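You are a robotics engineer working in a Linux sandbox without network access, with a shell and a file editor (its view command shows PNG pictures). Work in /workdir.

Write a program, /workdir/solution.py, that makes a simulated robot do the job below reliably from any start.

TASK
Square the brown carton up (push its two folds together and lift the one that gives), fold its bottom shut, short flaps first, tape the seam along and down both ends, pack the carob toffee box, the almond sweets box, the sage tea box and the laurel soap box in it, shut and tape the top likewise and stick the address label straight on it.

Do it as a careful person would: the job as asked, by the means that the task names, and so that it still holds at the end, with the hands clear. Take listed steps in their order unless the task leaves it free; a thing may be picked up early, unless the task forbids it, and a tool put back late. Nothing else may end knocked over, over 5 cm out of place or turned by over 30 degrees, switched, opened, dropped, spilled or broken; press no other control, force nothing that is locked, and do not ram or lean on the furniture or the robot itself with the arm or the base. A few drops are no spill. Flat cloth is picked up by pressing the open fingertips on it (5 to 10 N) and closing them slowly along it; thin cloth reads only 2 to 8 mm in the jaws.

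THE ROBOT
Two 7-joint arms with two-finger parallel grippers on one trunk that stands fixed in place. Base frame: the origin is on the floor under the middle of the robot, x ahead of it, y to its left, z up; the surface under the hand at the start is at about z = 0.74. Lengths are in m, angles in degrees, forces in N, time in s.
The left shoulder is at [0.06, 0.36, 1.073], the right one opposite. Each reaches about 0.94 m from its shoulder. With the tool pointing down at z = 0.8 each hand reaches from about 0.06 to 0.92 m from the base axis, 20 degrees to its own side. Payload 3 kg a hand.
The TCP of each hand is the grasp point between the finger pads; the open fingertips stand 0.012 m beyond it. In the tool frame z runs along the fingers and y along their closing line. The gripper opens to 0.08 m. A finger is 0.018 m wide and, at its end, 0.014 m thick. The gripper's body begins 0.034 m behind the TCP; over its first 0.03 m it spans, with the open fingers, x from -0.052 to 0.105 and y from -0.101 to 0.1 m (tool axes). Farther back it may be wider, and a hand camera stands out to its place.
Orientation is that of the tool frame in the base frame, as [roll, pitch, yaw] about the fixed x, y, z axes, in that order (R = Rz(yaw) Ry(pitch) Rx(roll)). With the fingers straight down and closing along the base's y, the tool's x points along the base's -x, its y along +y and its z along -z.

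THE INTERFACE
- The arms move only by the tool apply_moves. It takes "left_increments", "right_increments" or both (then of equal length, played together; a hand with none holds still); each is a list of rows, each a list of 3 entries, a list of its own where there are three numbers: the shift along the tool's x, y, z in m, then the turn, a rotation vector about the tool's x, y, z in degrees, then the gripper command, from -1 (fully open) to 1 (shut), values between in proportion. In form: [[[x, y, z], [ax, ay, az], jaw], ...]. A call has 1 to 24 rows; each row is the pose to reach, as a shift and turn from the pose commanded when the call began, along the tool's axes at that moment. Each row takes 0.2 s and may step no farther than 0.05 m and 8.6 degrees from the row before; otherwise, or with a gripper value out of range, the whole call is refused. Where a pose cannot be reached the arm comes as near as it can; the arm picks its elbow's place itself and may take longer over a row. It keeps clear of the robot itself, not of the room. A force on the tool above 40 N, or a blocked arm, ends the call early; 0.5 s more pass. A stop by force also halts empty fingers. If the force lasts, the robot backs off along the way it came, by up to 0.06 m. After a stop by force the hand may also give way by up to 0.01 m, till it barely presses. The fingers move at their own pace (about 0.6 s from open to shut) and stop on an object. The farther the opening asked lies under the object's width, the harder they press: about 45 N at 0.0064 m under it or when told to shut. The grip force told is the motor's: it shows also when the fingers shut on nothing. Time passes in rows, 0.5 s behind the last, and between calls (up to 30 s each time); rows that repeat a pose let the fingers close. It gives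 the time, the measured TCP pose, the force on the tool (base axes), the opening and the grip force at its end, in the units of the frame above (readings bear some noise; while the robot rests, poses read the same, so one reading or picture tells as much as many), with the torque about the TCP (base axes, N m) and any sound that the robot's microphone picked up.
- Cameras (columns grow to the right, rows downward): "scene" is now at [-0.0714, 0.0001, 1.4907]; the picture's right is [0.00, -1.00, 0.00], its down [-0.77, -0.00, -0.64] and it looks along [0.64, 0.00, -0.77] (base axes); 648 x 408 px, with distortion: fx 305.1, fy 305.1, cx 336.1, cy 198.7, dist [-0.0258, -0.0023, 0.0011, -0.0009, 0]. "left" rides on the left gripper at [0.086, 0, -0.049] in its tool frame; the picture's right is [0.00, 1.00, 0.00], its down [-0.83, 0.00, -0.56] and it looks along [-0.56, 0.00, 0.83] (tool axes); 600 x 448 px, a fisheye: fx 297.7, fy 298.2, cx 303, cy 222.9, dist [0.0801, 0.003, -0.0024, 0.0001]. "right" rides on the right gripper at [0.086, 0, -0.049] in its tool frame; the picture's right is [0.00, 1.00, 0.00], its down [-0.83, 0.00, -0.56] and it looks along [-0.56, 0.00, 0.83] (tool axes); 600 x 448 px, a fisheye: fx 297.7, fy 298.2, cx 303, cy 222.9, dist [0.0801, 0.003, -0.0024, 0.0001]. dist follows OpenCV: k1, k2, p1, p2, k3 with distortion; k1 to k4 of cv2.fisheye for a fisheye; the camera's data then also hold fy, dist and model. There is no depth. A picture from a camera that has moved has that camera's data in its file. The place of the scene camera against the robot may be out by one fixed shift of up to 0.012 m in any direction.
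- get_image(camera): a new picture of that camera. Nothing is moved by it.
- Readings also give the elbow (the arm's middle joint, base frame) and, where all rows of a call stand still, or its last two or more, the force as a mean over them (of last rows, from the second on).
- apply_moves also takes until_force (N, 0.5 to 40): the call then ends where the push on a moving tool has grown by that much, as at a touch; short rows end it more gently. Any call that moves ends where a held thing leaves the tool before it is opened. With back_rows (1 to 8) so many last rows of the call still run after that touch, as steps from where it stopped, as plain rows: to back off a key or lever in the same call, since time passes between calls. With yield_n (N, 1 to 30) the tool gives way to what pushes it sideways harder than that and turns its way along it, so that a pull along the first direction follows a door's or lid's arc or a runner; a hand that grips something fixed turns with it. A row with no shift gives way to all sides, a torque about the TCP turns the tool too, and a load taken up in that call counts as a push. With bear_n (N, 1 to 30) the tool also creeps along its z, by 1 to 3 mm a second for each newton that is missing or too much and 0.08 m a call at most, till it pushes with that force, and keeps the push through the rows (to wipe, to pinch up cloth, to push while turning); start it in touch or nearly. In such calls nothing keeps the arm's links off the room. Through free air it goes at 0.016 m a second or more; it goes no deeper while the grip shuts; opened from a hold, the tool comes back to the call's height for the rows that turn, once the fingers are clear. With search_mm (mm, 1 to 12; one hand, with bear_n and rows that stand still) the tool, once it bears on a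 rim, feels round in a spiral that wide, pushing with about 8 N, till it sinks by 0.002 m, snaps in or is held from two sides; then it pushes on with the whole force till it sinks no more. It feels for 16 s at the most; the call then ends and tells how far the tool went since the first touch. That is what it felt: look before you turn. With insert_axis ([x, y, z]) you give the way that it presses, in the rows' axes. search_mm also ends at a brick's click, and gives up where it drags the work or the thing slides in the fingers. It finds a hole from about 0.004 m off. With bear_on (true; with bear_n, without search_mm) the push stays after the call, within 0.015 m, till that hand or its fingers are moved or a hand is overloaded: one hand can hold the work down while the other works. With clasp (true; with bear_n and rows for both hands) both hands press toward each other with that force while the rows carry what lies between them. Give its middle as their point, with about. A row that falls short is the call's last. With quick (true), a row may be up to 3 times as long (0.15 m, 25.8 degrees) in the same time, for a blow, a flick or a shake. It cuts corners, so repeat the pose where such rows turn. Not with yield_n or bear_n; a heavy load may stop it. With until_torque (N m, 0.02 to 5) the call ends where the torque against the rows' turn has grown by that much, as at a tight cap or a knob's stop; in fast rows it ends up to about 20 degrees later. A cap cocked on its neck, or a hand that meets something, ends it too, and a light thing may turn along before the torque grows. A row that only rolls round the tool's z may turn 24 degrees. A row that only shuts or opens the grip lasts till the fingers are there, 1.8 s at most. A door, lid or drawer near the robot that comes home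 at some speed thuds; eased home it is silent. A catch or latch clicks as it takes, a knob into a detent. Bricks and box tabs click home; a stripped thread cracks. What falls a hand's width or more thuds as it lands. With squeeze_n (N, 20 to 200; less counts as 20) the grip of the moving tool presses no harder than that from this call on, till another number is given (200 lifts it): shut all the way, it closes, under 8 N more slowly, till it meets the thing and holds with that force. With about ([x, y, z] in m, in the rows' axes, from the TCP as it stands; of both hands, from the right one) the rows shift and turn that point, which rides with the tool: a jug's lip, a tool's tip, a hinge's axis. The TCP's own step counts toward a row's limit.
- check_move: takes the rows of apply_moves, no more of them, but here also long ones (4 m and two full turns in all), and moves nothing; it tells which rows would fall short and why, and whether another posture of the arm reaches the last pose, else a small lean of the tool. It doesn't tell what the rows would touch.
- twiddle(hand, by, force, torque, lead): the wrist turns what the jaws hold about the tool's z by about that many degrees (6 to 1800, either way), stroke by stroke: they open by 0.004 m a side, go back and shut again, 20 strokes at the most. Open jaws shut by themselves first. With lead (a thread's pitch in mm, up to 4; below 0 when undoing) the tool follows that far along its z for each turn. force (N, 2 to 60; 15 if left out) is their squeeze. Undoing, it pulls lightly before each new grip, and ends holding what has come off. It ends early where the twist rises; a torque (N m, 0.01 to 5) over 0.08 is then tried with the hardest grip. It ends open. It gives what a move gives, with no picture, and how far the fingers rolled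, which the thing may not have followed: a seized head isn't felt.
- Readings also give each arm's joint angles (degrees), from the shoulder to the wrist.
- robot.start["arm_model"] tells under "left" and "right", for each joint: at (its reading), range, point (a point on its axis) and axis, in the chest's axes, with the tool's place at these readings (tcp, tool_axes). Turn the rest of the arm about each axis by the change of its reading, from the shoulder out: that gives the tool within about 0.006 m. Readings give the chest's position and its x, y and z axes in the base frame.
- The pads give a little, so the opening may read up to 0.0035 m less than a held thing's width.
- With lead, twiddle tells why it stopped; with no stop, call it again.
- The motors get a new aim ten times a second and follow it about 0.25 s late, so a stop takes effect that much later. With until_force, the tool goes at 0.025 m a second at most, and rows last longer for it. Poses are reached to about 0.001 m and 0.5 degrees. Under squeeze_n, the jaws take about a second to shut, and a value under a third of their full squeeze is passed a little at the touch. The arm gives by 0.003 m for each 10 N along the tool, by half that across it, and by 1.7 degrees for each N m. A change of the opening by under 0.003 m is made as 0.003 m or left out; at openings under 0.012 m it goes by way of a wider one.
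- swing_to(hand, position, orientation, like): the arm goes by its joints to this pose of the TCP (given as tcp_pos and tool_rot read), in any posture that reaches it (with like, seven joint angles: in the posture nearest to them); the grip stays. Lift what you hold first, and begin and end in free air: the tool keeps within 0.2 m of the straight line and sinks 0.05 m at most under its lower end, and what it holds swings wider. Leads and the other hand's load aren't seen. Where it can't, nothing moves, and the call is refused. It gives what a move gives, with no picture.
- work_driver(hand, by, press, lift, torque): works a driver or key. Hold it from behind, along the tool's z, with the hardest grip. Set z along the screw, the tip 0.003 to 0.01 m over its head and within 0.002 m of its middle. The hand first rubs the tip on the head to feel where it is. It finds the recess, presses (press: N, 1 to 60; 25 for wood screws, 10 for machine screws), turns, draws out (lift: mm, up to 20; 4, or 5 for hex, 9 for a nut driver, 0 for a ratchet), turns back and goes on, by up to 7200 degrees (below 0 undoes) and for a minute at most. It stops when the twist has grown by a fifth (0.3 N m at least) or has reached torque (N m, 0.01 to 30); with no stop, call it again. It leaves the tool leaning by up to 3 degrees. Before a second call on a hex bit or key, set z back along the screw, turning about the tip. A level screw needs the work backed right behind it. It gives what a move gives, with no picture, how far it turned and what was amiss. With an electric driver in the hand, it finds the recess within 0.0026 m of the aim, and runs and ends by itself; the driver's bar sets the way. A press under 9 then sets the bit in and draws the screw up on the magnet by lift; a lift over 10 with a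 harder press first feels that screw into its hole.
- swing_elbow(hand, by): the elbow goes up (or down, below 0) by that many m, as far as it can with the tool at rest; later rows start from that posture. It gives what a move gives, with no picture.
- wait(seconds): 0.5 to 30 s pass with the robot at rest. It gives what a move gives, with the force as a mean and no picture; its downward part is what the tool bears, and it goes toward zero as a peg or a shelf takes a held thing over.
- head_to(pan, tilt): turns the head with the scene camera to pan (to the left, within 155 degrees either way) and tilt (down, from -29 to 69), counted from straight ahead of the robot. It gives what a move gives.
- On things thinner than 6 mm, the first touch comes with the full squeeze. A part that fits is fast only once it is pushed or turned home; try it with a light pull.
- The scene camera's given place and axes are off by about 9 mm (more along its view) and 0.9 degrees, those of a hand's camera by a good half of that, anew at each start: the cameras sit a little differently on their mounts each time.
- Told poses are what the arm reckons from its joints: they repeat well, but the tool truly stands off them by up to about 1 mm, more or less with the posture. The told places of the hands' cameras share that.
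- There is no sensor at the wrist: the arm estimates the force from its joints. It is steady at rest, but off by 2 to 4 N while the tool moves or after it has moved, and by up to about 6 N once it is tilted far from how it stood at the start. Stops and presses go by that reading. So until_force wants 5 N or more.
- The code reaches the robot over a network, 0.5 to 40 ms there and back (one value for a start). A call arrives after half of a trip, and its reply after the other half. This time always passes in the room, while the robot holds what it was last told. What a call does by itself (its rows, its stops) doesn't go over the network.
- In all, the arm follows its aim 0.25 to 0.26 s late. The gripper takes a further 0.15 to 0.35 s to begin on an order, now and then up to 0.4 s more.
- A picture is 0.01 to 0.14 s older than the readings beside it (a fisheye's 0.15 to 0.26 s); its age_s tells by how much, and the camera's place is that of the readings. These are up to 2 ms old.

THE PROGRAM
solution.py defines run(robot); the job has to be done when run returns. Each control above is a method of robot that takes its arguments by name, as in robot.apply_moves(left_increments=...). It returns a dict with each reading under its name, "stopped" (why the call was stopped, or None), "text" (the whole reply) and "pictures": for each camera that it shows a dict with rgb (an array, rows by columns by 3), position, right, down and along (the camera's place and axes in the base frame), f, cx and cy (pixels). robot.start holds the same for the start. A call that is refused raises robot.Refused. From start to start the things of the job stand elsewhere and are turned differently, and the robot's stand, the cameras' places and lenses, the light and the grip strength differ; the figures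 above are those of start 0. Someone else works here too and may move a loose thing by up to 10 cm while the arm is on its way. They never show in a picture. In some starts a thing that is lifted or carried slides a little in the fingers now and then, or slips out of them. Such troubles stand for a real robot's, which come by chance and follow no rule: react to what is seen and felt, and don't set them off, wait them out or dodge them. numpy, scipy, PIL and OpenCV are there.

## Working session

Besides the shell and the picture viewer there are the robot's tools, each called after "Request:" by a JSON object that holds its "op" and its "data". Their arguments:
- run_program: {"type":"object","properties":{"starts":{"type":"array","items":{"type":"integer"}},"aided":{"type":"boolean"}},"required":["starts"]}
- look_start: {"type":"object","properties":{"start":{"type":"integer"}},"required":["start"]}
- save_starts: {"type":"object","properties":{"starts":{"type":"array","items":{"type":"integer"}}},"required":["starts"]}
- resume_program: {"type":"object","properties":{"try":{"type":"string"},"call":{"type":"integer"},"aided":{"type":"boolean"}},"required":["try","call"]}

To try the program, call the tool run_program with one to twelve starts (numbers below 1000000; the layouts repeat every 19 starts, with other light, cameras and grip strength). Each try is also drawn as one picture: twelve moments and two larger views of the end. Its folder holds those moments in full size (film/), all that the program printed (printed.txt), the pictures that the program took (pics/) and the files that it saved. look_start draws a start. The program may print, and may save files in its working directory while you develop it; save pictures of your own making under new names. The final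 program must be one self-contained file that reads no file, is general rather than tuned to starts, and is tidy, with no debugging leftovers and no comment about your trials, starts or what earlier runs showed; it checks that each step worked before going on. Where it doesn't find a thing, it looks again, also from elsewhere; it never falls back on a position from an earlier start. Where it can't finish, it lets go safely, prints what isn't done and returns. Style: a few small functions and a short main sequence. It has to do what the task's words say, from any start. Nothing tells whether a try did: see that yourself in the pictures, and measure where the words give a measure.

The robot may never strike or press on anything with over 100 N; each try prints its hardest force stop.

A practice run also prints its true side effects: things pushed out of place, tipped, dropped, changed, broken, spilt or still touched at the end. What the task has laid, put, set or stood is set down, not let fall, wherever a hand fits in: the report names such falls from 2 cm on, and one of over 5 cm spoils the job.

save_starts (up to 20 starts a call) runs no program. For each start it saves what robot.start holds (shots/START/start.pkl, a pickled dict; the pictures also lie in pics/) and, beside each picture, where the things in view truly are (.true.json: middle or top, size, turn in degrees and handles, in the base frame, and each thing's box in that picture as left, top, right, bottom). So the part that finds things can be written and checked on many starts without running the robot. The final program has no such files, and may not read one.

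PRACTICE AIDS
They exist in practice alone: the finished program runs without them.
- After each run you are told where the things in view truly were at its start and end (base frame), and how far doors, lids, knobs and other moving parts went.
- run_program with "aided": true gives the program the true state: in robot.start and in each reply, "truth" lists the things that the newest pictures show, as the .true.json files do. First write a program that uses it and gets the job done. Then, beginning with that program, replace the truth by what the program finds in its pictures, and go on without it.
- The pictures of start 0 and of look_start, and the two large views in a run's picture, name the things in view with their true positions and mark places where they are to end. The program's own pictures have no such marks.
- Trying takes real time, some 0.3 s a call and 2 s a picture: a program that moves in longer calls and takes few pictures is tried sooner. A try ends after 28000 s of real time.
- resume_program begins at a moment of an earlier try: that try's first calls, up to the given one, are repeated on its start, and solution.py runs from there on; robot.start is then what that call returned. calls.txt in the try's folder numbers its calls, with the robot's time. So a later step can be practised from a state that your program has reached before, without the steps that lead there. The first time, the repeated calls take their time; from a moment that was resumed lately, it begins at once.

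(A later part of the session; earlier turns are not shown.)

View /workdir/tmp/a.jpg

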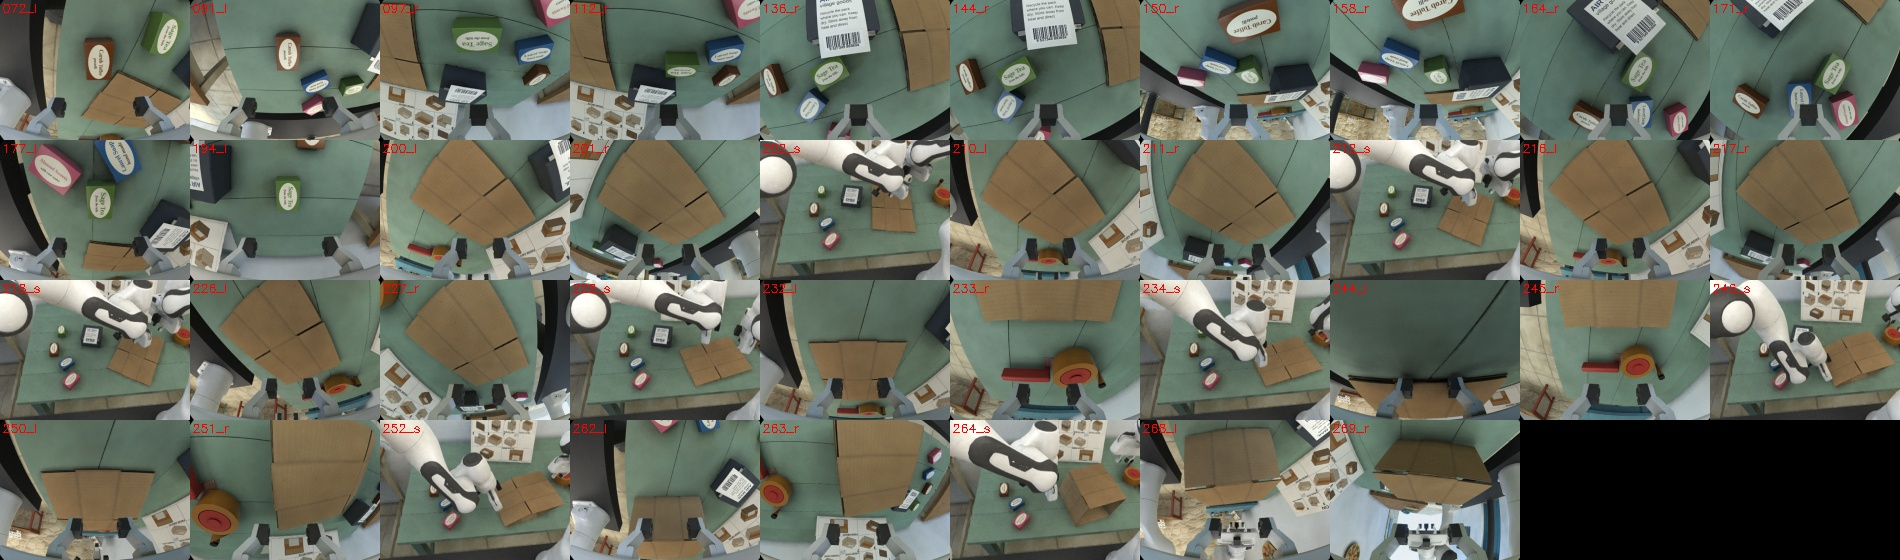

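Request:
{"op": "run_program", "data": {"starts": [120,121,122,123,124,125,126,127,129,130,131,132]}}

```text
start 120: the program ran to its end; ended at 1021 s after 637 calls; force stops 0; side effects: none; picture: runs/119_start120/film.png
truly, at the start (base frame, m): brown carton middle [0.59, -0.213, 0.742], turned -79.0 degrees; carob toffee box middle [0.449, 0.021, 0.756], turned -71.0 degrees; brown carton inside top [0.551, -0.221, 0.818], turned -79.0 degrees; almond sweets box middle [0.53, 0.2, 0.758], turned -133.0 degrees; sage tea box middle [0.613, -0.042, 0.76], turned 147.0 degrees; laurel soap box middle [0.554, 0.068, 0.755], turned -16.0 degrees; address label middle [0.75, -0.03, 0.815], turned -81.0 degrees; brown carton back bottom flap middle [0.536, -0.376, 0.751], turned to 0.0 degrees (shut 90.0, open 0.0); brown carton left bottom flap middle [0.507, -0.204, 0.748], turned to 0.0 degrees (shut 90.0, open 0.0); brown carton front bottom flap middle [0.507, -0.229, 0.742], turned to 0.0 degrees (shut 90.0, open 0.0); brown carton back wall middle [0.618, -0.36, 0.751], turned to 178.0 degrees (shut 90.0, open 0.0); brown carton left wall middle [0.585, -0.189, 0.748], turned to 2.0 degrees (shut 90.0, open 0.0); brown carton left top flap middle [0.664, -0.173, 0.748], turned to 0.0 degrees (shut 90.0, open 0.0); brown carton back top flap middle [0.701, -0.344, 0.751], turned to 0.0 degrees (shut 90.0, open 0.0); brown carton front top flap middle [0.672, -0.197, 0.742], turned to 0.0 degrees (shut 90.0, open 0.0); label feeder middle [0.775, -0.026, 0.777], turned -81.0 degrees
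truly, at the end (base frame, m): brown carton middle [0.422, -0.179, 0.787], turned 35.0 degrees; address label middle [0.496, -0.268, 0.835], turned 125.0 degrees; brown carton back top flap middle [0.493, -0.27, 0.833], turned to 90.3 degrees (shut 90.0, open 0.0); brown carton left top flap middle [0.416, -0.275, 0.829], turned to 89.9 degrees (shut 90.0, open 0.0); brown carton back wall middle [0.515, -0.301, 0.787], turned to 92.5 degrees (shut 90.0, open 0.0); red tape gun middle [0.613, -0.625, 0.769], turned -13.0 degrees; brown carton left wall middle [0.385, -0.299, 0.787], turned to 87.5 degrees (shut 90.0, open 0.0); brown carton front top flap middle [0.444, -0.21, 0.833], turned to 90.2 degrees (shut 90.0, open 0.0); brown carton right top flap middle [0.522, -0.205, 0.829], turned to 89.9 degrees (shut 90.0, open 0.0)
truly, parts that move: brown carton back bottom flap turns from 90 (shut) to 0 (open) degrees: 0 at the start, -46 to 90.3 on the way, 90 at the end; brown carton left bottom flap turns from 90 (shut) to 0 (open) degrees: 0 at the start, -0.5 to 108.6 on the way, 89.7 at the end; brown carton front bottom flap turns from 90 (shut) to 0 (open) degrees: 0 at the start, -45.5 to 90.3 on the way, 90 at the end; brown carton back wall turns from 90 (shut) to 0 (open) degrees: 178 at the start, 45.5 to 178 on the way, 92.5 at the end; brown carton left wall turns from 90 (shut) to 0 (open) degrees: 2 at the start, 2 to 134.5 on the way, 87.5 at the end; brown carton left top flap turns from 90 (shut) to 0 (open) degrees: 0 at the start, 0 to 92.5 on the way, 89.9 at the end; brown carton back top flap turns from 90 (shut) to 0 (open) degrees: 0 at the start, -71.4 to 90.3 on the way, 90.3 at the end; brown carton front top flap turns from 90 (shut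) to 0 (open) degrees: 0 at the start, -72.7 to 90.3 on the way, 90.2 at the end

start 121: the program ran to its end; ended at 1698 s after 1200 calls; force stops 0; side effects: none; picture: runs/119_start121/film.png
truly, at the start (base frame, m): carob toffee box middle [0.38, 0.117, 0.756], turned -91.0 degrees; brown carton inside top [0.588, -0.158, 0.818], turned 177.0 degrees; almond sweets box middle [0.371, 0.218, 0.758], turned -93.0 degrees; sage tea box middle [0.556, 0.21, 0.76], turned 173.0 degrees; laurel soap box middle [0.469, 0.004, 0.755], turned -49.0 degrees; address label middle [0.635, 0.08, 0.815], turned -90.0 degrees; brown carton left top flap middle [0.607, -0.278, 0.748], turned to 0.0 degrees (shut 90.0, open 0.0); brown carton front top flap middle [0.582, -0.281, 0.742], turned to 0.0 degrees (shut 90.0, open 0.0); brown carton back top flap middle [0.432, -0.273, 0.751], turned to 0.0 degrees (shut 90.0, open 0.0); brown carton right top flap middle [0.407, -0.268, 0.744], turned to -0.0 degrees (shut 90.0, open 0.0); brown carton left wall middle [0.611, -0.199, 0.748], turned to 2.0 degrees (shut 90.0, open 0.0); brown carton back wall middle [0.436, -0.189, 0.751], turned to 178.0 degrees (shut 90.0, open 0.0); red tape gun middle [0.544, -0.556, 0.769], turned 10.0 degrees; brown carton right wall middle [0.411, -0.188, 0.744], turned to 2.0 degrees (shut 90.0, open 0.0); label feeder middle [0.661, 0.08, 0.777], turned -90.0 degrees; brown carton left bottom flap middle [0.615, -0.119, 0.748], turned to 0.0 degrees (shut 90.0, open 0.0)
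truly, at the end (base frame, m): brown carton middle [0.4, -0.14, 0.787], turned 43.0 degrees; address label middle [0.481, -0.22, 0.835], turned 134.0 degrees; red tape gun middle [0.43, -0.698, 0.785], turned 0.0 degrees; brown carton left top flap middle [0.408, -0.237, 0.829], turned to 89.8 degrees (shut 90.0, open 0.0); brown carton back top flap middle [0.484, -0.22, 0.833], turned to 90.1 degrees (shut 90.0, open 0.0); brown carton back wall middle [0.51, -0.248, 0.787], turned to 92.4 degrees (shut 90.0, open 0.0); brown carton left wall middle [0.381, -0.264, 0.787], turned to 87.6 degrees (shut 90.0, open 0.0)
truly, parts that move: brown carton left top flap turns from 90 (shut) to 0 (open) degrees: 0 at the start, 0 to 91.8 on the way, 89.8 at the end; brown carton front top flap turns from 90 (shut) to 0 (open) degrees: 0 at the start, -65.7 to 90.1 on the way, 90.1 at the end; brown carton back top flap turns from 90 (shut) to 0 (open) degrees: 0 at the start, -68.1 to 90.1 on the way, 90.1 at the end; brown carton right top flap turns from 90 (shut) to 0 (open) degrees: -0 at the start, -0.1 to 90.4 on the way, 89.8 at the end; brown carton left wall turns from 90 (shut) to 0 (open) degrees: 2 at the start, 2 to 133.8 on the way, 87.6 at the end; brown carton back wall turns from 90 (shut) to 0 (open) degrees: 178 at the start, 46.2 to 178 on the way, 92.4 at the end; brown carton right wall turns from 90 (shut) to 0 (open) degrees: 2 at the start, 2 to 133.8 on the way, 87.6 at the end; brown carton left bottom flap turns from 90 (shut) to 0 (open) degrees: 0 at the start, 0 to 106.3 on the way, 89.7 at the end
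a move was stopped (stopped in row 7 (left hand): the held thing left the tool; the commanded pose is now the measured one)
a move was stopped (stopped in row 5 (right hand): the held thing left the tool; the commanded pose is now the measured one)
the carob toffee box is not in the hand
a move was stopped (stopped in row 5 (right hand): the held thing left the tool; the commanded pose is now the measured one)
a move was stopped (stopped in row 22 (right hand): the held thing left the tool; the commanded pose is now the measured one)
the tape gun is nowhere to be seen
the tape gun is nowhere to be seen
the tape gun is nowhere to be seen
the tape gun is nowhere to be seen
the tape gun is nowhere to be seen
Not done: return gun

start 122: the program ran to its end; ended at 1027 s after 635 calls; force stops 0; side effects: none; picture: runs/119_start122/film.png
truly, at the start (base frame, m): brown carton middle [0.485, -0.14, 0.742], turned -119.0 degrees; carob toffee box middle [0.36, 0.062, 0.756], turned -75.0 degrees; brown carton inside top [0.451, -0.121, 0.818], turned -119.0 degrees; almond sweets box middle [0.424, 0.171, 0.758], turned 0.0 degrees; sage tea box middle [0.429, 0.303, 0.76], turned -130.0 degrees; laurel soap box middle [0.499, 0.069, 0.755], turned -133.0 degrees; address label middle [0.605, 0.061, 0.815], turned -87.0 degrees; label feeder middle [0.631, 0.063, 0.777], turned -87.0 degrees; brown carton left top flap middle [0.567, -0.157, 0.748], turned to 0.0 degrees (shut 90.0, open 0.0); brown carton front top flap middle [0.558, -0.181, 0.742], turned to 0.0 degrees (shut 90.0, open 0.0); leaflet middle [0.81, -0.104, 0.873], turned -91.0 degrees; brown carton back top flap middle [0.485, -0.312, 0.751], turned to 0.0 degrees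 (shut 90.0, open 0.0); brown carton left wall middle [0.497, -0.118, 0.748], turned to 2.0 degrees (shut 90.0, open 0.0); brown carton back wall middle [0.412, -0.271, 0.751], turned to 178.0 degrees (shut 90.0, open 0.0); brown carton left bottom flap middle [0.428, -0.079, 0.748], turned to 0.0 degrees (shut 90.0, open 0.0); brown carton front bottom flap middle [0.412, -0.099, 0.742], turned to 0.0 degrees (shut 90.0, open 0.0)
truly, at the end (base frame, m): brown carton middle [0.409, -0.096, 0.787], turned 37.0 degrees; address label middle [0.479, -0.19, 0.835], turned 126.0 degrees; red tape gun middle [0.543, -0.532, 0.769], turned -3.0 degrees; brown carton back top flap middle [0.483, -0.185, 0.833], turned to 90.3 degrees (shut 90.0, open 0.0); brown carton left top flap middle [0.406, -0.193, 0.829], turned to 89.9 degrees (shut 90.0, open 0.0)
truly, parts that move: brown carton left top flap turns from 90 (shut) to 0 (open) degrees: 0 at the start, 0 to 93 on the way, 89.9 at the end; brown carton front top flap turns from 90 (shut) to 0 (open) degrees: 0 at the start, -62.5 to 90.3 on the way, 90.2 at the end; brown carton back top flap turns from 90 (shut) to 0 (open) degrees: 0 at the start, -67.2 to 90.3 on the way, 90.3 at the end; brown carton left wall turns from 90 (shut) to 0 (open) degrees: 2 at the start, 2 to 134 on the way, 87.5 at the end; brown carton back wall turns from 90 (shut) to 0 (open) degrees: 178 at the start, 46 to 178 on the way, 92.5 at the end; brown carton left bottom flap turns from 90 (shut) to 0 (open) degrees: 0 at the start, 0 to 106.6 on the way, 89.7 at the end; brown carton front bottom flap turns from 90 (shut) to 0 (open) degrees: 0 at the start, -45.5 to 90.3 on the way, 90 at the end; brown carton back bottom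 flap turns from 90 (shut) to 0 (open) degrees: 0 at the start, -45.6 to 90.3 on the way, 90 at the end

start 123: the program ran to its end; ended at 1277 s after 779 calls; force stops 0; side effects: none; picture: runs/119_start123/film.png
truly, at the start (base frame, m): brown carton middle [0.385, -0.112, 0.742], turned -72.0 degrees; carob toffee box middle [0.375, 0.104, 0.756], turned 130.0 degrees; brown carton inside top [0.348, -0.124, 0.818], turned -72.0 degrees; almond sweets box middle [0.346, 0.261, 0.758], turned -72.0 degrees; sage tea box middle [0.552, 0.095, 0.76], turned 80.0 degrees; laurel soap box middle [0.452, 0.247, 0.755], turned 108.0 degrees; address label middle [0.586, 0.231, 0.815], turned -101.0 degrees; leaflet middle [0.817, -0.207, 0.873], turned -88.0 degrees; brown carton back top flap middle [0.512, -0.227, 0.751], turned to 0.0 degrees (shut 90.0, open 0.0); label feeder middle [0.612, 0.226, 0.777], turned -101.0 degrees; red tape gun middle [0.498, -0.414, 0.769], turned 27.0 degrees; brown carton back wall middle [0.433, -0.254, 0.751], turned to 178.0 degrees (shut 90.0, open 0.0); brown carton front top flap middle [0.465, -0.085, 0.742], turned to 0.0 degrees (shut 90.0, open 0.0); brown carton left top flap middle [0.453, -0.063, 0.748], turned to 0.0 degrees (shut 90.0, open 0.0); brown carton back bottom flap middle [0.353, -0.28, 0.751], turned to 0.0 degrees (shut 90.0, open 0.0); brown carton left wall middle [0.377, -0.088, 0.748], turned to 2.0 degrees (shut 90.0, open 0.0)
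truly, at the end (base frame, m): brown carton middle [0.412, -0.03, 0.787], turned 42.0 degrees; address label middle [0.444, -0.062, 0.835], turned 130.0 degrees; red tape gun middle [0.499, -0.409, 0.769], turned 28.0 degrees
truly, parts that move: brown carton back top flap turns from 90 (shut) to 0 (open) degrees: 0 at the start, -67.3 to 90.4 on the way, 90.2 at the end; brown carton back wall turns from 90 (shut) to 0 (open) degrees: 178 at the start, 46 to 178 on the way, 92.5 at the end; brown carton front top flap turns from 90 (shut) to 0 (open) degrees: 0 at the start, -62.5 to 90.3 on the way, 90.3 at the end; brown carton left top flap turns from 90 (shut) to 0 (open) degrees: 0 at the start, 0 to 91.9 on the way, 89.9 at the end; brown carton back bottom flap turns from 90 (shut) to 0 (open) degrees: 0 at the start, -45.2 to 90.3 on the way, 90 at the end; brown carton left wall turns from 90 (shut) to 0 (open) degrees: 2 at the start, 2 to 134 on the way, 87.5 at the end; brown carton front bottom flap turns from 90 (shut) to 0 (open) degrees: 0 at the start, -45 to 90.3 on the way, 90 at the end; brown carton left bottom flap turns from 90 (shut) to 0 (open) degrees: 0 at the start, -0.4 to 108.6 on the way, 89.7 at the end
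the sage tea box is not in the hand

start 124: the program ran to its end; ended at 1004 s after 636 calls; force stops 0; side effects: none; picture: runs/119_start124/film.png
truly, at the start (base frame, m): brown carton middle [0.416, -0.182, 0.742], turned -20.0 degrees; carob toffee box middle [0.502, 0.068, 0.756], turned -11.0 degrees; brown carton inside top [0.403, -0.219, 0.818], turned -20.0 degrees; almond sweets box middle [0.393, 0.173, 0.758], turned -2.0 degrees; sage tea box middle [0.381, 0.028, 0.76], turned -57.0 degrees; laurel soap box middle [0.513, 0.166, 0.755], turned 71.0 degrees; address label middle [0.631, 0.048, 0.815], turned -74.0 degrees; brown carton back bottom flap middle [0.528, -0.313, 0.751], turned to 0.0 degrees (shut 90.0, open 0.0); brown carton back wall middle [0.557, -0.234, 0.751], turned to 178.0 degrees (shut 90.0, open 0.0); brown carton back top flap middle [0.586, -0.156, 0.751], turned to 0.0 degrees (shut 90.0, open 0.0); red tape gun middle [0.479, -0.515, 0.769], turned -4.0 degrees; brown carton front bottom flap middle [0.387, -0.261, 0.742], turned to 0.0 degrees (shut 90.0, open 0.0); brown carton left top flap middle [0.421, -0.098, 0.748], turned to 0.0 degrees (shut 90.0, open 0.0); brown carton left bottom flap middle [0.365, -0.248, 0.748], turned to 0.0 degrees (shut 90.0, open 0.0); brown carton front top flap middle [0.446, -0.103, 0.742], turned to 0.0 degrees (shut 90.0, open 0.0); brown carton left wall middle [0.393, -0.173, 0.748], turned to 2.0 degrees (shut 90.0, open 0.0)
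truly, at the end (base frame, m): brown carton middle [0.406, -0.12, 0.787], turned 38.0 degrees; address label middle [0.481, -0.208, 0.835], turned 128.0 degrees; red tape gun middle [0.484, -0.514, 0.769], turned -3.0 degrees; brown carton back top flap middle [0.481, -0.207, 0.833], turned to 90.2 degrees (shut 90.0, open 0.0); brown carton left top flap middle [0.404, -0.216, 0.829], turned to 89.9 degrees (shut 90.0, open 0.0); brown carton back wall middle [0.505, -0.237, 0.787], turned to 92.4 degrees (shut 90.0, open 0.0)
truly, parts that move: brown carton back bottom flap turns from 90 (shut) to 0 (open) degrees: 0 at the start, -45.6 to 90.3 on the way, 90 at the end; brown carton back wall turns from 90 (shut) to 0 (open) degrees: 178 at the start, 46.7 to 178 on the way, 92.4 at the end; brown carton back top flap turns from 90 (shut) to 0 (open) degrees: 0 at the start, -66.3 to 90.3 on the way, 90.2 at the end; brown carton front bottom flap turns from 90 (shut) to 0 (open) degrees: 0 at the start, -45.7 to 90.3 on the way, 90 at the end; brown carton left top flap turns from 90 (shut) to 0 (open) degrees: 0 at the start, 0 to 90.9 on the way, 89.9 at the end; brown carton left bottom flap turns from 90 (shut) to 0 (open) degrees: 0 at the start, -0.2 to 106.9 on the way, 89.7 at the end; brown carton front top flap turns from 90 (shut) to 0 (open) degrees: 0 at the start, -63.2 to 90.2 on the way, 90.2 at the end; brown carton left wall turns from 90 (shut) to 0 (open) degrees: 2 at the start, 2 to 133.3 on the way, 87.6 at the end

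start 125: the program ran to its end; ended at 981 s after 536 calls; force stops 0; side effects: none; picture: runs/119_start125/film.png
truly, at the start (base frame, m): brown carton middle [0.361, -0.209, 0.742], turned -4.0 degrees; carob toffee box middle [0.318, 0.047, 0.756], turned 163.0 degrees; brown carton inside top [0.359, -0.248, 0.818], turned -4.0 degrees; almond sweets box middle [0.304, 0.174, 0.758], turned 144.0 degrees; sage tea box middle [0.423, -0.002, 0.76], turned -170.0 degrees; laurel soap box middle [0.412, 0.171, 0.755], turned -77.0 degrees; address label middle [0.59, 0.021, 0.815], turned -82.0 degrees; label feeder middle [0.616, 0.024, 0.777], turned -82.0 degrees; brown carton back bottom flap middle [0.505, -0.303, 0.751], turned to 0.0 degrees (shut 90.0, open 0.0); brown carton back wall middle [0.511, -0.219, 0.751], turned to 178.0 degrees (shut 90.0, open 0.0); brown carton front bottom flap middle [0.355, -0.292, 0.742], turned to 0.0 degrees (shut 90.0, open 0.0); brown carton left bottom flap middle [0.331, -0.287, 0.748], turned to 0.0 degrees (shut 90.0, open 0.0); brown carton back top flap middle [0.517, -0.136, 0.751], turned to 0.0 degrees (shut 90.0, open 0.0); brown carton right top flap middle [0.542, -0.141, 0.744], turned to -0.0 degrees (shut 90.0, open 0.0); brown carton left wall middle [0.336, -0.207, 0.748], turned to 2.0 degrees (shut 90.0, open 0.0); red tape gun middle [0.439, -0.521, 0.769], turned 3.0 degrees
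truly, at the end (base frame, m): brown carton middle [0.419, -0.125, 0.861], turned -145.0 degrees; carob toffee box middle [0.542, 0.34, 0.756], turned 180.0 degrees; brown carton inside top [0.463, -0.188, 0.901], turned -145.0 degrees; almond sweets box middle [0.399, 0.3, 0.758], turned 0.0 degrees; sage tea box middle [0.521, 0.22, 0.76], turned 180.0 degrees; laurel soap box middle [0.412, 0.171, 0.755], turned -77.0 degrees; address label middle [0.59, 0.021, 0.815], turned -82.0 degrees; brown carton back bottom flap middle [0.486, -0.23, 0.932], turned to 49.2 degrees (shut 90.0, open 0.0); red tape gun middle [0.444, -0.518, 0.769], turned 4.0 degrees; brown carton right bottom flap middle [0.41, -0.228, 0.904], turned to 88.6 degrees (shut 90.0, open 0.0); brown carton back wall middle [0.503, -0.254, 0.861], turned to 92.4 degrees (shut 90.0, open 0.0); brown carton right wall middle [0.378, -0.248, 0.861], turned to 87.6 degrees (shut 90.0, open 0.0); brown carton front bottom flap middle [0.434, -0.146, 0.936], turned to 41.8 degrees (shut 90.0, open 0.0); brown carton left bottom flap middle [0.512, -0.152, 0.904], turned to 88.4 degrees (shut 90.0, open 0.0); brown carton back top flap middle [0.502, -0.253, 0.778], turned to 1.8 degrees (shut 90.0, open 0.0)
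truly, parts that move: brown carton back bottom flap turns from 90 (shut) to 0 (open) degrees: 0 at the start, -45.4 to 90.3 on the way, 49.2 at the end; brown carton back wall turns from 90 (shut) to 0 (open) degrees: 178 at the start, 46.2 to 178 on the way, 92.4 at the end; brown carton front bottom flap turns from 90 (shut) to 0 (open) degrees: 0 at the start, -45.2 to 90.3 on the way, 41.8 at the end; brown carton left bottom flap turns from 90 (shut) to 0 (open) degrees: 0 at the start, -0.2 to 105.9 on the way, 88.4 at the end; brown carton back top flap turns from 90 (shut) to 0 (open) degrees: 0 at the start, 0 to 5.9 on the way, 1.8 at the end; brown carton right top flap turns from 90 (shut) to 0 (open) degrees: -0 at the start, -0 to -0 on the way, -0 at the end; brown carton left wall turns from 90 (shut) to 0 (open) degrees: 2 at the start, 2 to 133.8 on the way, 87.6 at the end; brown carton left top flap turns from 90 (shut) to 0 (open) degrees: 0 at the start, 0 to 0.4 on the way, 0.3 at the end
the tape gun has slid in the hand
the tape gun has slid in the hand
the tape gun has slid in the hand
the tape gun has slid in the hand
the tape gun has slid in the hand
the tape gun has slid in the hand
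the tape gun has slid in the hand
Not done: tape, return gun, turn over, splay, pack, recentre, fold short flaps, fold long flaps, tape, stow gun, stick label, inspect label

start 126: the program ran to its end; ended at 1014 s after 650 calls; force stops 0; side effects: none; picture: runs/119_start126/film.png
truly, at the start (base frame, m): brown carton middle [0.587, -0.189, 0.742], turned -70.0 degrees; carob toffee box middle [0.486, 0.011, 0.756], turned -21.0 degrees; brown carton inside top [0.55, -0.202, 0.818], turned -70.0 degrees; almond sweets box middle [0.39, 0.108, 0.758], turned 156.0 degrees; sage tea box middle [0.546, 0.127, 0.76], turned 172.0 degrees; laurel soap box middle [0.657, 0.19, 0.755], turned -46.0 degrees; address label middle [0.684, 0.038, 0.815], turned -104.0 degrees; label feeder middle [0.71, 0.032, 0.777], turned -104.0 degrees; brown carton left bottom flap middle [0.503, -0.192, 0.748], turned to 0.0 degrees (shut 90.0, open 0.0); brown carton front bottom flap middle [0.508, -0.217, 0.742], turned to 0.0 degrees (shut 90.0, open 0.0); brown carton left wall middle [0.579, -0.165, 0.748], turned to 2.0 degrees (shut 90.0, open 0.0); brown carton back bottom flap middle [0.559, -0.358, 0.751], turned to 0.0 degrees (shut 90.0, open 0.0); brown carton back wall middle [0.638, -0.33, 0.751], turned to 178.0 degrees (shut 90.0, open 0.0); brown carton left top flap middle [0.654, -0.138, 0.748], turned to 0.0 degrees (shut 90.0, open 0.0); brown carton front top flap middle [0.666, -0.161, 0.742], turned to 0.0 degrees (shut 90.0, open 0.0); brown carton back top flap middle [0.717, -0.302, 0.751], turned to 0.0 degrees (shut 90.0, open 0.0)
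truly, at the end (base frame, m): brown carton middle [0.4, -0.098, 0.787], turned 38.0 degrees; address label middle [0.473, -0.188, 0.836], turned 128.0 degrees; red tape gun middle [0.641, -0.581, 0.769], turned -10.0 degrees; brown carton back top flap middle [0.476, -0.185, 0.833], turned to 90.2 degrees (shut 90.0, open 0.0); brown carton left top flap middle [0.399, -0.194, 0.829], turned to 89.9 degrees (shut 90.0, open 0.0)
truly, parts that move: brown carton left bottom flap turns from 90 (shut) to 0 (open) degrees: 0 at the start, -0.3 to 107.6 on the way, 89.7 at the end; brown carton front bottom flap turns from 90 (shut) to 0 (open) degrees: 0 at the start, -45.3 to 90.3 on the way, 90.1 at the end; brown carton left wall turns from 90 (shut) to 0 (open) degrees: 2 at the start, 2 to 133.8 on the way, 87.6 at the end; brown carton back bottom flap turns from 90 (shut) to 0 (open) degrees: 0 at the start, -45.4 to 90.3 on the way, 90 at the end; brown carton back wall turns from 90 (shut) to 0 (open) degrees: 178 at the start, 46.2 to 178 on the way, 92.4 at the end; brown carton left top flap turns from 90 (shut) to 0 (open) degrees: 0 at the start, 0 to 91 on the way, 89.9 at the end; brown carton front top flap turns from 90 (shut) to 0 (open) degrees: 0 at the start, -62.4 to 90.3 on the way, 90.2 at the end; brown carton back top flap turns from 90 (shut) to 0 (open) degrees: 0 at the start, -69.8 to 90.3 on the way, 90.2 at the end

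start 127: the program ran to its end; ended at 1253 s after 777 calls; force stops 0; side effects: none; picture: runs/119_start127/film.png
truly, at the start (base frame, m): brown carton middle [0.445, -0.181, 0.742], turned -68.0 degrees; carob toffee box middle [0.333, 0.019, 0.756], turned -92.0 degrees; brown carton inside top [0.408, -0.196, 0.818], turned -68.0 degrees; almond sweets box middle [0.386, 0.112, 0.758], turned -11.0 degrees; sage tea box middle [0.476, 0.089, 0.76], turned -80.0 degrees; laurel soap box middle [0.479, 0.218, 0.755], turned 46.0 degrees; address label middle [0.599, 0.181, 0.815], turned -89.0 degrees; label feeder middle [0.625, 0.182, 0.777], turned -89.0 degrees; brown carton back wall middle [0.501, -0.32, 0.751], turned to 178.0 degrees (shut 90.0, open 0.0); brown carton back bottom flap middle [0.424, -0.351, 0.751], turned to 0.0 degrees (shut 90.0, open 0.0); brown carton front bottom flap middle [0.367, -0.212, 0.742], turned to 0.0 degrees (shut 90.0, open 0.0); brown carton left bottom flap middle [0.361, -0.188, 0.748], turned to 0.0 degrees (shut 90.0, open 0.0); brown carton left wall middle [0.436, -0.158, 0.748], turned to 2.0 degrees (shut 90.0, open 0.0); brown carton back top flap middle [0.579, -0.288, 0.751], turned to 0.0 degrees (shut 90.0, open 0.0); brown carton left top flap middle [0.51, -0.128, 0.748], turned to 0.0 degrees (shut 90.0, open 0.0); brown carton front top flap middle [0.523, -0.149, 0.742], turned to 0.0 degrees (shut 90.0, open 0.0)
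truly, at the end (base frame, m): brown carton middle [0.403, -0.103, 0.787], turned 38.0 degrees; address label middle [0.476, -0.195, 0.835], turned 128.0 degrees; red tape gun middle [0.553, -0.542, 0.769], turned 3.0 degrees; brown carton back top flap middle [0.48, -0.19, 0.833], turned to 90.2 degrees (shut 90.0, open 0.0); brown carton left top flap middle [0.403, -0.2, 0.829], turned to 89.9 degrees (shut 90.0, open 0.0)
truly, parts that move: brown carton back wall turns from 90 (shut) to 0 (open) degrees: 178 at the start, 46.1 to 178 on the way, 92.4 at the end; brown carton back bottom flap turns from 90 (shut) to 0 (open) degrees: 0 at the start, -45.1 to 90.3 on the way, 90 at the end; brown carton front bottom flap turns from 90 (shut) to 0 (open) degrees: 0 at the start, -44.7 to 90.3 on the way, 90 at the end; brown carton left bottom flap turns from 90 (shut) to 0 (open) degrees: 0 at the start, 0 to 107.2 on the way, 89.7 at the end; brown carton left wall turns from 90 (shut) to 0 (open) degrees: 2 at the start, 2 to 133.9 on the way, 87.6 at the end; brown carton back top flap turns from 90 (shut) to 0 (open) degrees: 0 at the start, -70.3 to 90.3 on the way, 90.2 at the end; brown carton left top flap turns from 90 (shut) to 0 (open) degrees: 0 at the start, 0 to 90 on the way, 89.9 at the end; brown carton front top flap turns from 90 (shut) to 0 (open) degrees: 0 at the start, -64.4 to 90.3 on the way, 90.2 at the end
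the carob toffee box is not in the hand
a move was stopped (stopped in row 11 (right hand): the held thing left the tool; the commanded pose is now the measured one)
a move was stopped (stopped in row 5 (right hand): the held thing left the tool; the commanded pose is now the measured one)

start 129: the program ran to its end; ended at 1025 s after 649 calls; force stops 1, the hardest at 40 N; side effects: none; picture: runs/119_start129/film.png
truly, at the start (base frame, m): brown carton middle [0.39, -0.27, 0.742], turned -105.0 degrees; carob toffee box middle [0.43, 0.043, 0.756], turned 35.0 degrees; brown carton inside top [0.351, -0.26, 0.818], turned -105.0 degrees; almond sweets box middle [0.3, 0.066, 0.758], turned -98.0 degrees; sage tea box middle [0.474, 0.188, 0.76], turned -8.0 degrees; laurel soap box middle [0.409, -0.061, 0.755], turned 44.0 degrees; address label middle [0.586, -0.063, 0.815], turned -90.0 degrees; brown carton back top flap middle [0.432, -0.437, 0.751], turned to 0.0 degrees (shut 90.0, open 0.0); brown carton back wall middle [0.351, -0.415, 0.751], turned to 178.0 degrees (shut 90.0, open 0.0); brown carton front top flap middle [0.47, -0.292, 0.742], turned to 0.0 degrees (shut 90.0, open 0.0); brown carton left top flap middle [0.473, -0.267, 0.748], turned to 0.0 degrees (shut 90.0, open 0.0); label feeder middle [0.612, -0.063, 0.777], turned -90.0 degrees; brown carton left wall middle [0.396, -0.246, 0.748], turned to 2.0 degrees (shut 90.0, open 0.0); brown carton back bottom flap middle [0.27, -0.393, 0.751], turned to 0.0 degrees (shut 90.0, open 0.0); red tape gun middle [0.525, -0.621, 0.769], turned 22.0 degrees; brown carton front bottom flap middle [0.309, -0.248, 0.742], turned to 0.0 degrees (shut 90.0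, open 0.0)
truly, at the end (base frame, m): brown carton middle [0.403, -0.217, 0.787], turned 38.0 degrees; address label middle [0.477, -0.304, 0.835], turned 128.0 degrees; brown carton back top flap middle [0.479, -0.304, 0.833], turned to 90.2 degrees (shut 90.0, open 0.0); brown carton left top flap middle [0.402, -0.314, 0.829], turned to 89.9 degrees (shut 90.0, open 0.0); red tape gun middle [0.528, -0.619, 0.769], turned 23.0 degrees; brown carton back wall middle [0.503, -0.334, 0.787], turned to 92.4 degrees (shut 90.0, open 0.0); brown carton left wall middle [0.373, -0.339, 0.787], turned to 87.6 degrees (shut 90.0, open 0.0); brown carton front top flap middle [0.427, -0.247, 0.833], turned to 90.2 degrees (shut 90.0, open 0.0); brown carton right top flap middle [0.504, -0.237, 0.829], turned to 89.9 degrees (shut 90.0, open 0.0)
truly, parts that move: brown carton back top flap turns from 90 (shut) to 0 (open) degrees: 0 at the start, -61.6 to 90.3 on the way, 90.2 at the end; brown carton back wall turns from 90 (shut) to 0 (open) degrees: 178 at the start, 45.6 to 178 on the way, 92.4 at the end; brown carton front top flap turns from 90 (shut) to 0 (open) degrees: 0 at the start, -64.6 to 90.3 on the way, 90.2 at the end; brown carton left top flap turns from 90 (shut) to 0 (open) degrees: 0 at the start, 0 to 92.5 on the way, 89.9 at the end; brown carton left wall turns from 90 (shut) to 0 (open) degrees: 2 at the start, 2 to 134.4 on the way, 87.6 at the end; brown carton back bottom flap turns from 90 (shut) to 0 (open) degrees: 0 at the start, -45.1 to 90.3 on the way, 90 at the end; brown carton front bottom flap turns from 90 (shut) to 0 (open) degrees: 0 at the start, -44.5 to 90.3 on the way, 90 at the end; brown carton left bottom flap turns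 from 90 (shut) to 0 (open) degrees: 0 at the start, -0.1 to 107.1 on the way, 89.7 at the end
a move was stopped (stopped in row 11 (left hand): the force on the tool changed by as much as was asked; the commanded pose now lies on the row's line, as far along as the tool got)

start 130: the program ran to its end; ended at 1044 s after 656 calls; force stops 0; side effects: none; picture: runs/119_start130/film.png
truly, at the start (base frame, m): brown carton middle [0.419, -0.182, 0.742], turned 21.0 degrees; carob toffee box middle [0.34, 0.122, 0.756], turned -116.0 degrees; brown carton inside top [0.434, -0.219, 0.818], turned 21.0 degrees; almond sweets box middle [0.372, 0.275, 0.758], turned -60.0 degrees; sage tea box middle [0.535, 0.131, 0.76], turned -4.0 degrees; laurel soap box middle [0.437, 0.084, 0.755], turned 119.0 degrees; address label middle [0.493, 0.287, 0.815], turned -57.0 degrees; label feeder middle [0.515, 0.301, 0.777], turned -57.0 degrees; brown carton back top flap middle [0.53, -0.05, 0.751], turned to 0.0 degrees (shut 90.0, open 0.0); brown carton left bottom flap middle [0.425, -0.266, 0.748], turned to 0.0 degrees (shut 90.0, open 0.0); brown carton front bottom flap middle [0.449, -0.26, 0.742], turned to 0.0 degrees (shut 90.0, open 0.0); brown carton left wall middle [0.396, -0.191, 0.748], turned to 2.0 degrees (shut 90.0, open 0.0); brown carton back bottom flap middle [0.589, -0.207, 0.751], turned to 0.0 degrees (shut 90.0, open 0.0); brown carton back wall middle [0.56, -0.129, 0.751], turned to 178.0 degrees (shut 90.0, open 0.0); brown carton left top flap middle [0.367, -0.116, 0.748], turned to 0.0 degrees (shut 90.0, open 0.0); brown carton front top flap middle [0.39, -0.104, 0.742], turned to 0.0 degrees (shut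 90.0, open 0.0)
truly, at the end (base frame, m): brown carton middle [0.414, -0.093, 0.787], turned 36.0 degrees; address label middle [0.45, -0.119, 0.835], turned 126.0 degrees; red tape gun middle [0.607, -0.47, 0.769], turned -7.0 degrees; label feeder middle [0.515, 0.301, 0.777], turned -57.0 degrees; brown carton back top flap middle [0.487, -0.182, 0.833], turned to 90.3 degrees (shut 90.0, open 0.0)
truly, parts that move: brown carton back top flap turns from 90 (shut) to 0 (open) degrees: 0 at the start, -73.2 to 90.3 on the way, 90.3 at the end; brown carton left bottom flap turns from 90 (shut) to 0 (open) degrees: 0 at the start, -0.4 to 108.2 on the way, 89.7 at the end; brown carton front bottom flap turns from 90 (shut) to 0 (open) degrees: 0 at the start, -44.6 to 90.3 on the way, 90.1 at the end; brown carton left wall turns from 90 (shut) to 0 (open) degrees: 2 at the start, 2 to 133.5 on the way, 87.6 at the end; brown carton back bottom flap turns from 90 (shut) to 0 (open) degrees: 0 at the start, -45.5 to 90.3 on the way, 90 at the end; brown carton back wall turns from 90 (shut) to 0 (open) degrees: 178 at the start, 46.5 to 178 on the way, 92.4 at the end; brown carton left top flap turns from 90 (shut) to 0 (open) degrees: 0 at the start, 0 to 92.2 on the way, 89.9 at the end; brown carton front top flap turns from 90 (shut) to 0 (open) degrees: 0 at the start, -63.6 to 90.3 on the way, 90.3 at the end

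start 131: the program ran to its end; ended at 1394 s after 927 calls; force stops 0; side effects: none; picture: runs/119_start131/film.png
truly, at the start (base frame, m): brown carton middle [0.445, -0.275, 0.742], turned -10.0 degrees; carob toffee box middle [0.316, -0.119, 0.756], turned -73.0 degrees; brown carton inside top [0.439, -0.314, 0.818], turned -10.0 degrees; almond sweets box middle [0.314, 0.08, 0.758], turned -41.0 degrees; sage tea box middle [0.409, -0.029, 0.76], turned -81.0 degrees; laurel soap box middle [0.425, 0.098, 0.755], turned 120.0 degrees; address label middle [0.558, -0.043, 0.815], turned -103.0 degrees; label feeder middle [0.583, -0.049, 0.777], turned -103.0 degrees; brown carton left bottom flap middle [0.407, -0.35, 0.748], turned to 0.0 degrees (shut 90.0, open 0.0); brown carton front bottom flap middle [0.431, -0.358, 0.742], turned to 0.0 degrees (shut 90.0, open 0.0); brown carton back bottom flap middle [0.579, -0.383, 0.751], turned to 0.0 degrees (shut 90.0, open 0.0); brown carton left wall middle [0.421, -0.271, 0.748], turned to 2.0 degrees (shut 90.0, open 0.0); brown carton back wall middle [0.593, -0.301, 0.751], turned to 178.0 degrees (shut 90.0, open 0.0); red tape gun middle [0.512, -0.633, 0.769], turned 11.0 degrees; brown carton left top flap middle [0.434, -0.192, 0.748], turned to 0.0 degrees (shut 90.0, open 0.0); brown carton front top flap middle [0.46, -0.193, 0.742], turned to 0.0 degrees (shut 90.0, open 0.0)
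truly, at the end (base frame, m): brown carton middle [0.376, -0.223, 0.787], turned 44.0 degrees; address label middle [0.558, -0.043, 0.815], turned -103.0 degrees; brown carton back top flap middle [0.462, -0.301, 0.833], turned to 90.3 degrees (shut 90.0, open 0.0); brown carton left top flap middle [0.386, -0.319, 0.829], turned to 90.0 degrees (shut 90.0, open 0.0); red tape gun middle [0.518, -0.633, 0.769], turned 12.0 degrees; brown carton back wall middle [0.488, -0.328, 0.787], turned to 92.5 degrees (shut 90.0, open 0.0); brown carton left wall middle [0.36, -0.347, 0.787], turned to 87.5 degrees (shut 90.0, open 0.0); brown carton front top flap middle [0.403, -0.251, 0.833], turned to 90.3 degrees (shut 90.0, open 0.0); brown carton right top flap middle [0.479, -0.232, 0.829], turned to 90.0 degrees (shut 90.0, open 0.0)
truly, parts that move: brown carton left bottom flap turns from 90 (shut) to 0 (open) degrees: 0 at the start, 0 to 106.5 on the way, 89.7 at the end; brown carton front bottom flap turns from 90 (shut) to 0 (open) degrees: 0 at the start, -45 to 90.3 on the way, 90 at the end; brown carton back bottom flap turns from 90 (shut) to 0 (open) degrees: 0 at the start, -45.6 to 90.3 on the way, 90 at the end; brown carton left wall turns from 90 (shut) to 0 (open) degrees: 2 at the start, 2 to 133.8 on the way, 87.5 at the end; brown carton back wall turns from 90 (shut) to 0 (open) degrees: 178 at the start, 46.2 to 178 on the way, 92.5 at the end; brown carton left top flap turns from 90 (shut) to 0 (open) degrees: 0 at the start, 0 to 92.8 on the way, 90 at the end; brown carton front top flap turns from 90 (shut) to 0 (open) degrees: 0 at the start, -63.5 to 90.3 on the way, 90.3 at the end; brown carton back top flap turns from 90 (shut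) to 0 (open) degrees: 0 at the start, -66.9 to 90.3 on the way, 90.3 at the end
a move was stopped (stopped in row 5 (right hand): the held thing left the tool; the commanded pose is now the measured one)
the hands do not get to the label
the hands do not get to the label
the hands do not get to the label
the hands do not get to the label
the hands do not get to the label
the hands do not get to the label
the hands do not get to the label
Not done: stick label, inspect label

start 132: the program ran to its end; ended at 1080 s after 683 calls; force stops 0; side effects: none; picture: runs/119_start132/film.png
truly, at the start (base frame, m): brown carton middle [0.532, -0.261, 0.742], turned -42.0 degrees; carob toffee box middle [0.454, -0.063, 0.756], turned -156.0 degrees; brown carton inside top [0.506, -0.29, 0.818], turned -42.0 degrees; almond sweets box middle [0.413, 0.045, 0.758], turned 173.0 degrees; sage tea box middle [0.566, -0.042, 0.76], turned -150.0 degrees; laurel soap box middle [0.522, 0.07, 0.755], turned -30.0 degrees; address label middle [0.695, 0.067, 0.815], turned -116.0 degrees; brown carton back bottom flap middle [0.587, -0.424, 0.751], turned to 0.0 degrees (shut 90.0, open 0.0); red tape gun middle [0.55, -0.567, 0.769], turned 8.0 degrees; brown carton front bottom flap middle [0.476, -0.323, 0.742], turned to 0.0 degrees (shut 90.0, open 0.0); brown carton left bottom flap middle [0.46, -0.303, 0.748], turned to 0.0 degrees (shut 90.0, open 0.0); brown carton back wall middle [0.643, -0.362, 0.751], turned to 178.0 degrees (shut 90.0, open 0.0); brown carton left wall middle [0.514, -0.244, 0.748], turned to 2.0 degrees (shut 90.0, open 0.0); brown carton back top flap middle [0.7, -0.3, 0.751], turned to 0.0 degrees (shut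 90.0, open 0.0); brown carton left top flap middle [0.568, -0.185, 0.748], turned to 0.0 degrees (shut 90.0, open 0.0); brown carton front top flap middle [0.589, -0.199, 0.742], turned to 0.0 degrees (shut 90.0, open 0.0)
truly, at the end (base frame, m): brown carton middle [0.395, -0.15, 0.787], turned 46.0 degrees; address label middle [0.479, -0.228, 0.835], turned 137.0 degrees; red tape gun middle [0.554, -0.567, 0.769], turned 9.0 degrees; brown carton left top flap middle [0.406, -0.246, 0.829], turned to 89.9 degrees (shut 90.0, open 0.0); brown carton back top flap middle [0.482, -0.226, 0.833], turned to 90.2 degrees (shut 90.0, open 0.0); brown carton left wall middle [0.381, -0.275, 0.787], turned to 87.5 degrees (shut 90.0, open 0.0); brown carton back wall middle [0.509, -0.253, 0.787], turned to 92.5 degrees (shut 90.0, open 0.0)
truly, parts that move: brown carton back bottom flap turns from 90 (shut) to 0 (open) degrees: 0 at the start, -45.6 to 90.3 on the way, 90 at the end; brown carton front bottom flap turns from 90 (shut) to 0 (open) degrees: 0 at the start, -45 to 90.3 on the way, 90 at the end; brown carton left bottom flap turns from 90 (shut) to 0 (open) degrees: 0 at the start, -0.4 to 107.5 on the way, 89.7 at the end; brown carton back wall turns from 90 (shut) to 0 (open) degrees: 178 at the start, 46.1 to 178 on the way, 92.5 at the end; brown carton left wall turns from 90 (shut) to 0 (open) degrees: 2 at the start, 2 to 133.9 on the way, 87.5 at the end; brown carton back top flap turns from 90 (shut) to 0 (open) degrees: 0 at the start, -67.8 to 90.3 on the way, 90.2 at the end; brown carton left top flap turns from 90 (shut) to 0 (open) degrees: 0 at the start, 0 to 90.7 on the way, 89.9 at the end; brown carton front top flap turns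 from 90 (shut) to 0 (open) degrees: 0 at the start, -61.3 to 90.3 on the way, 90.2 at the end
a move was stopped (stopped in row 5 (left hand): the held thing left the tool; the commanded pose is now the measured one)
```

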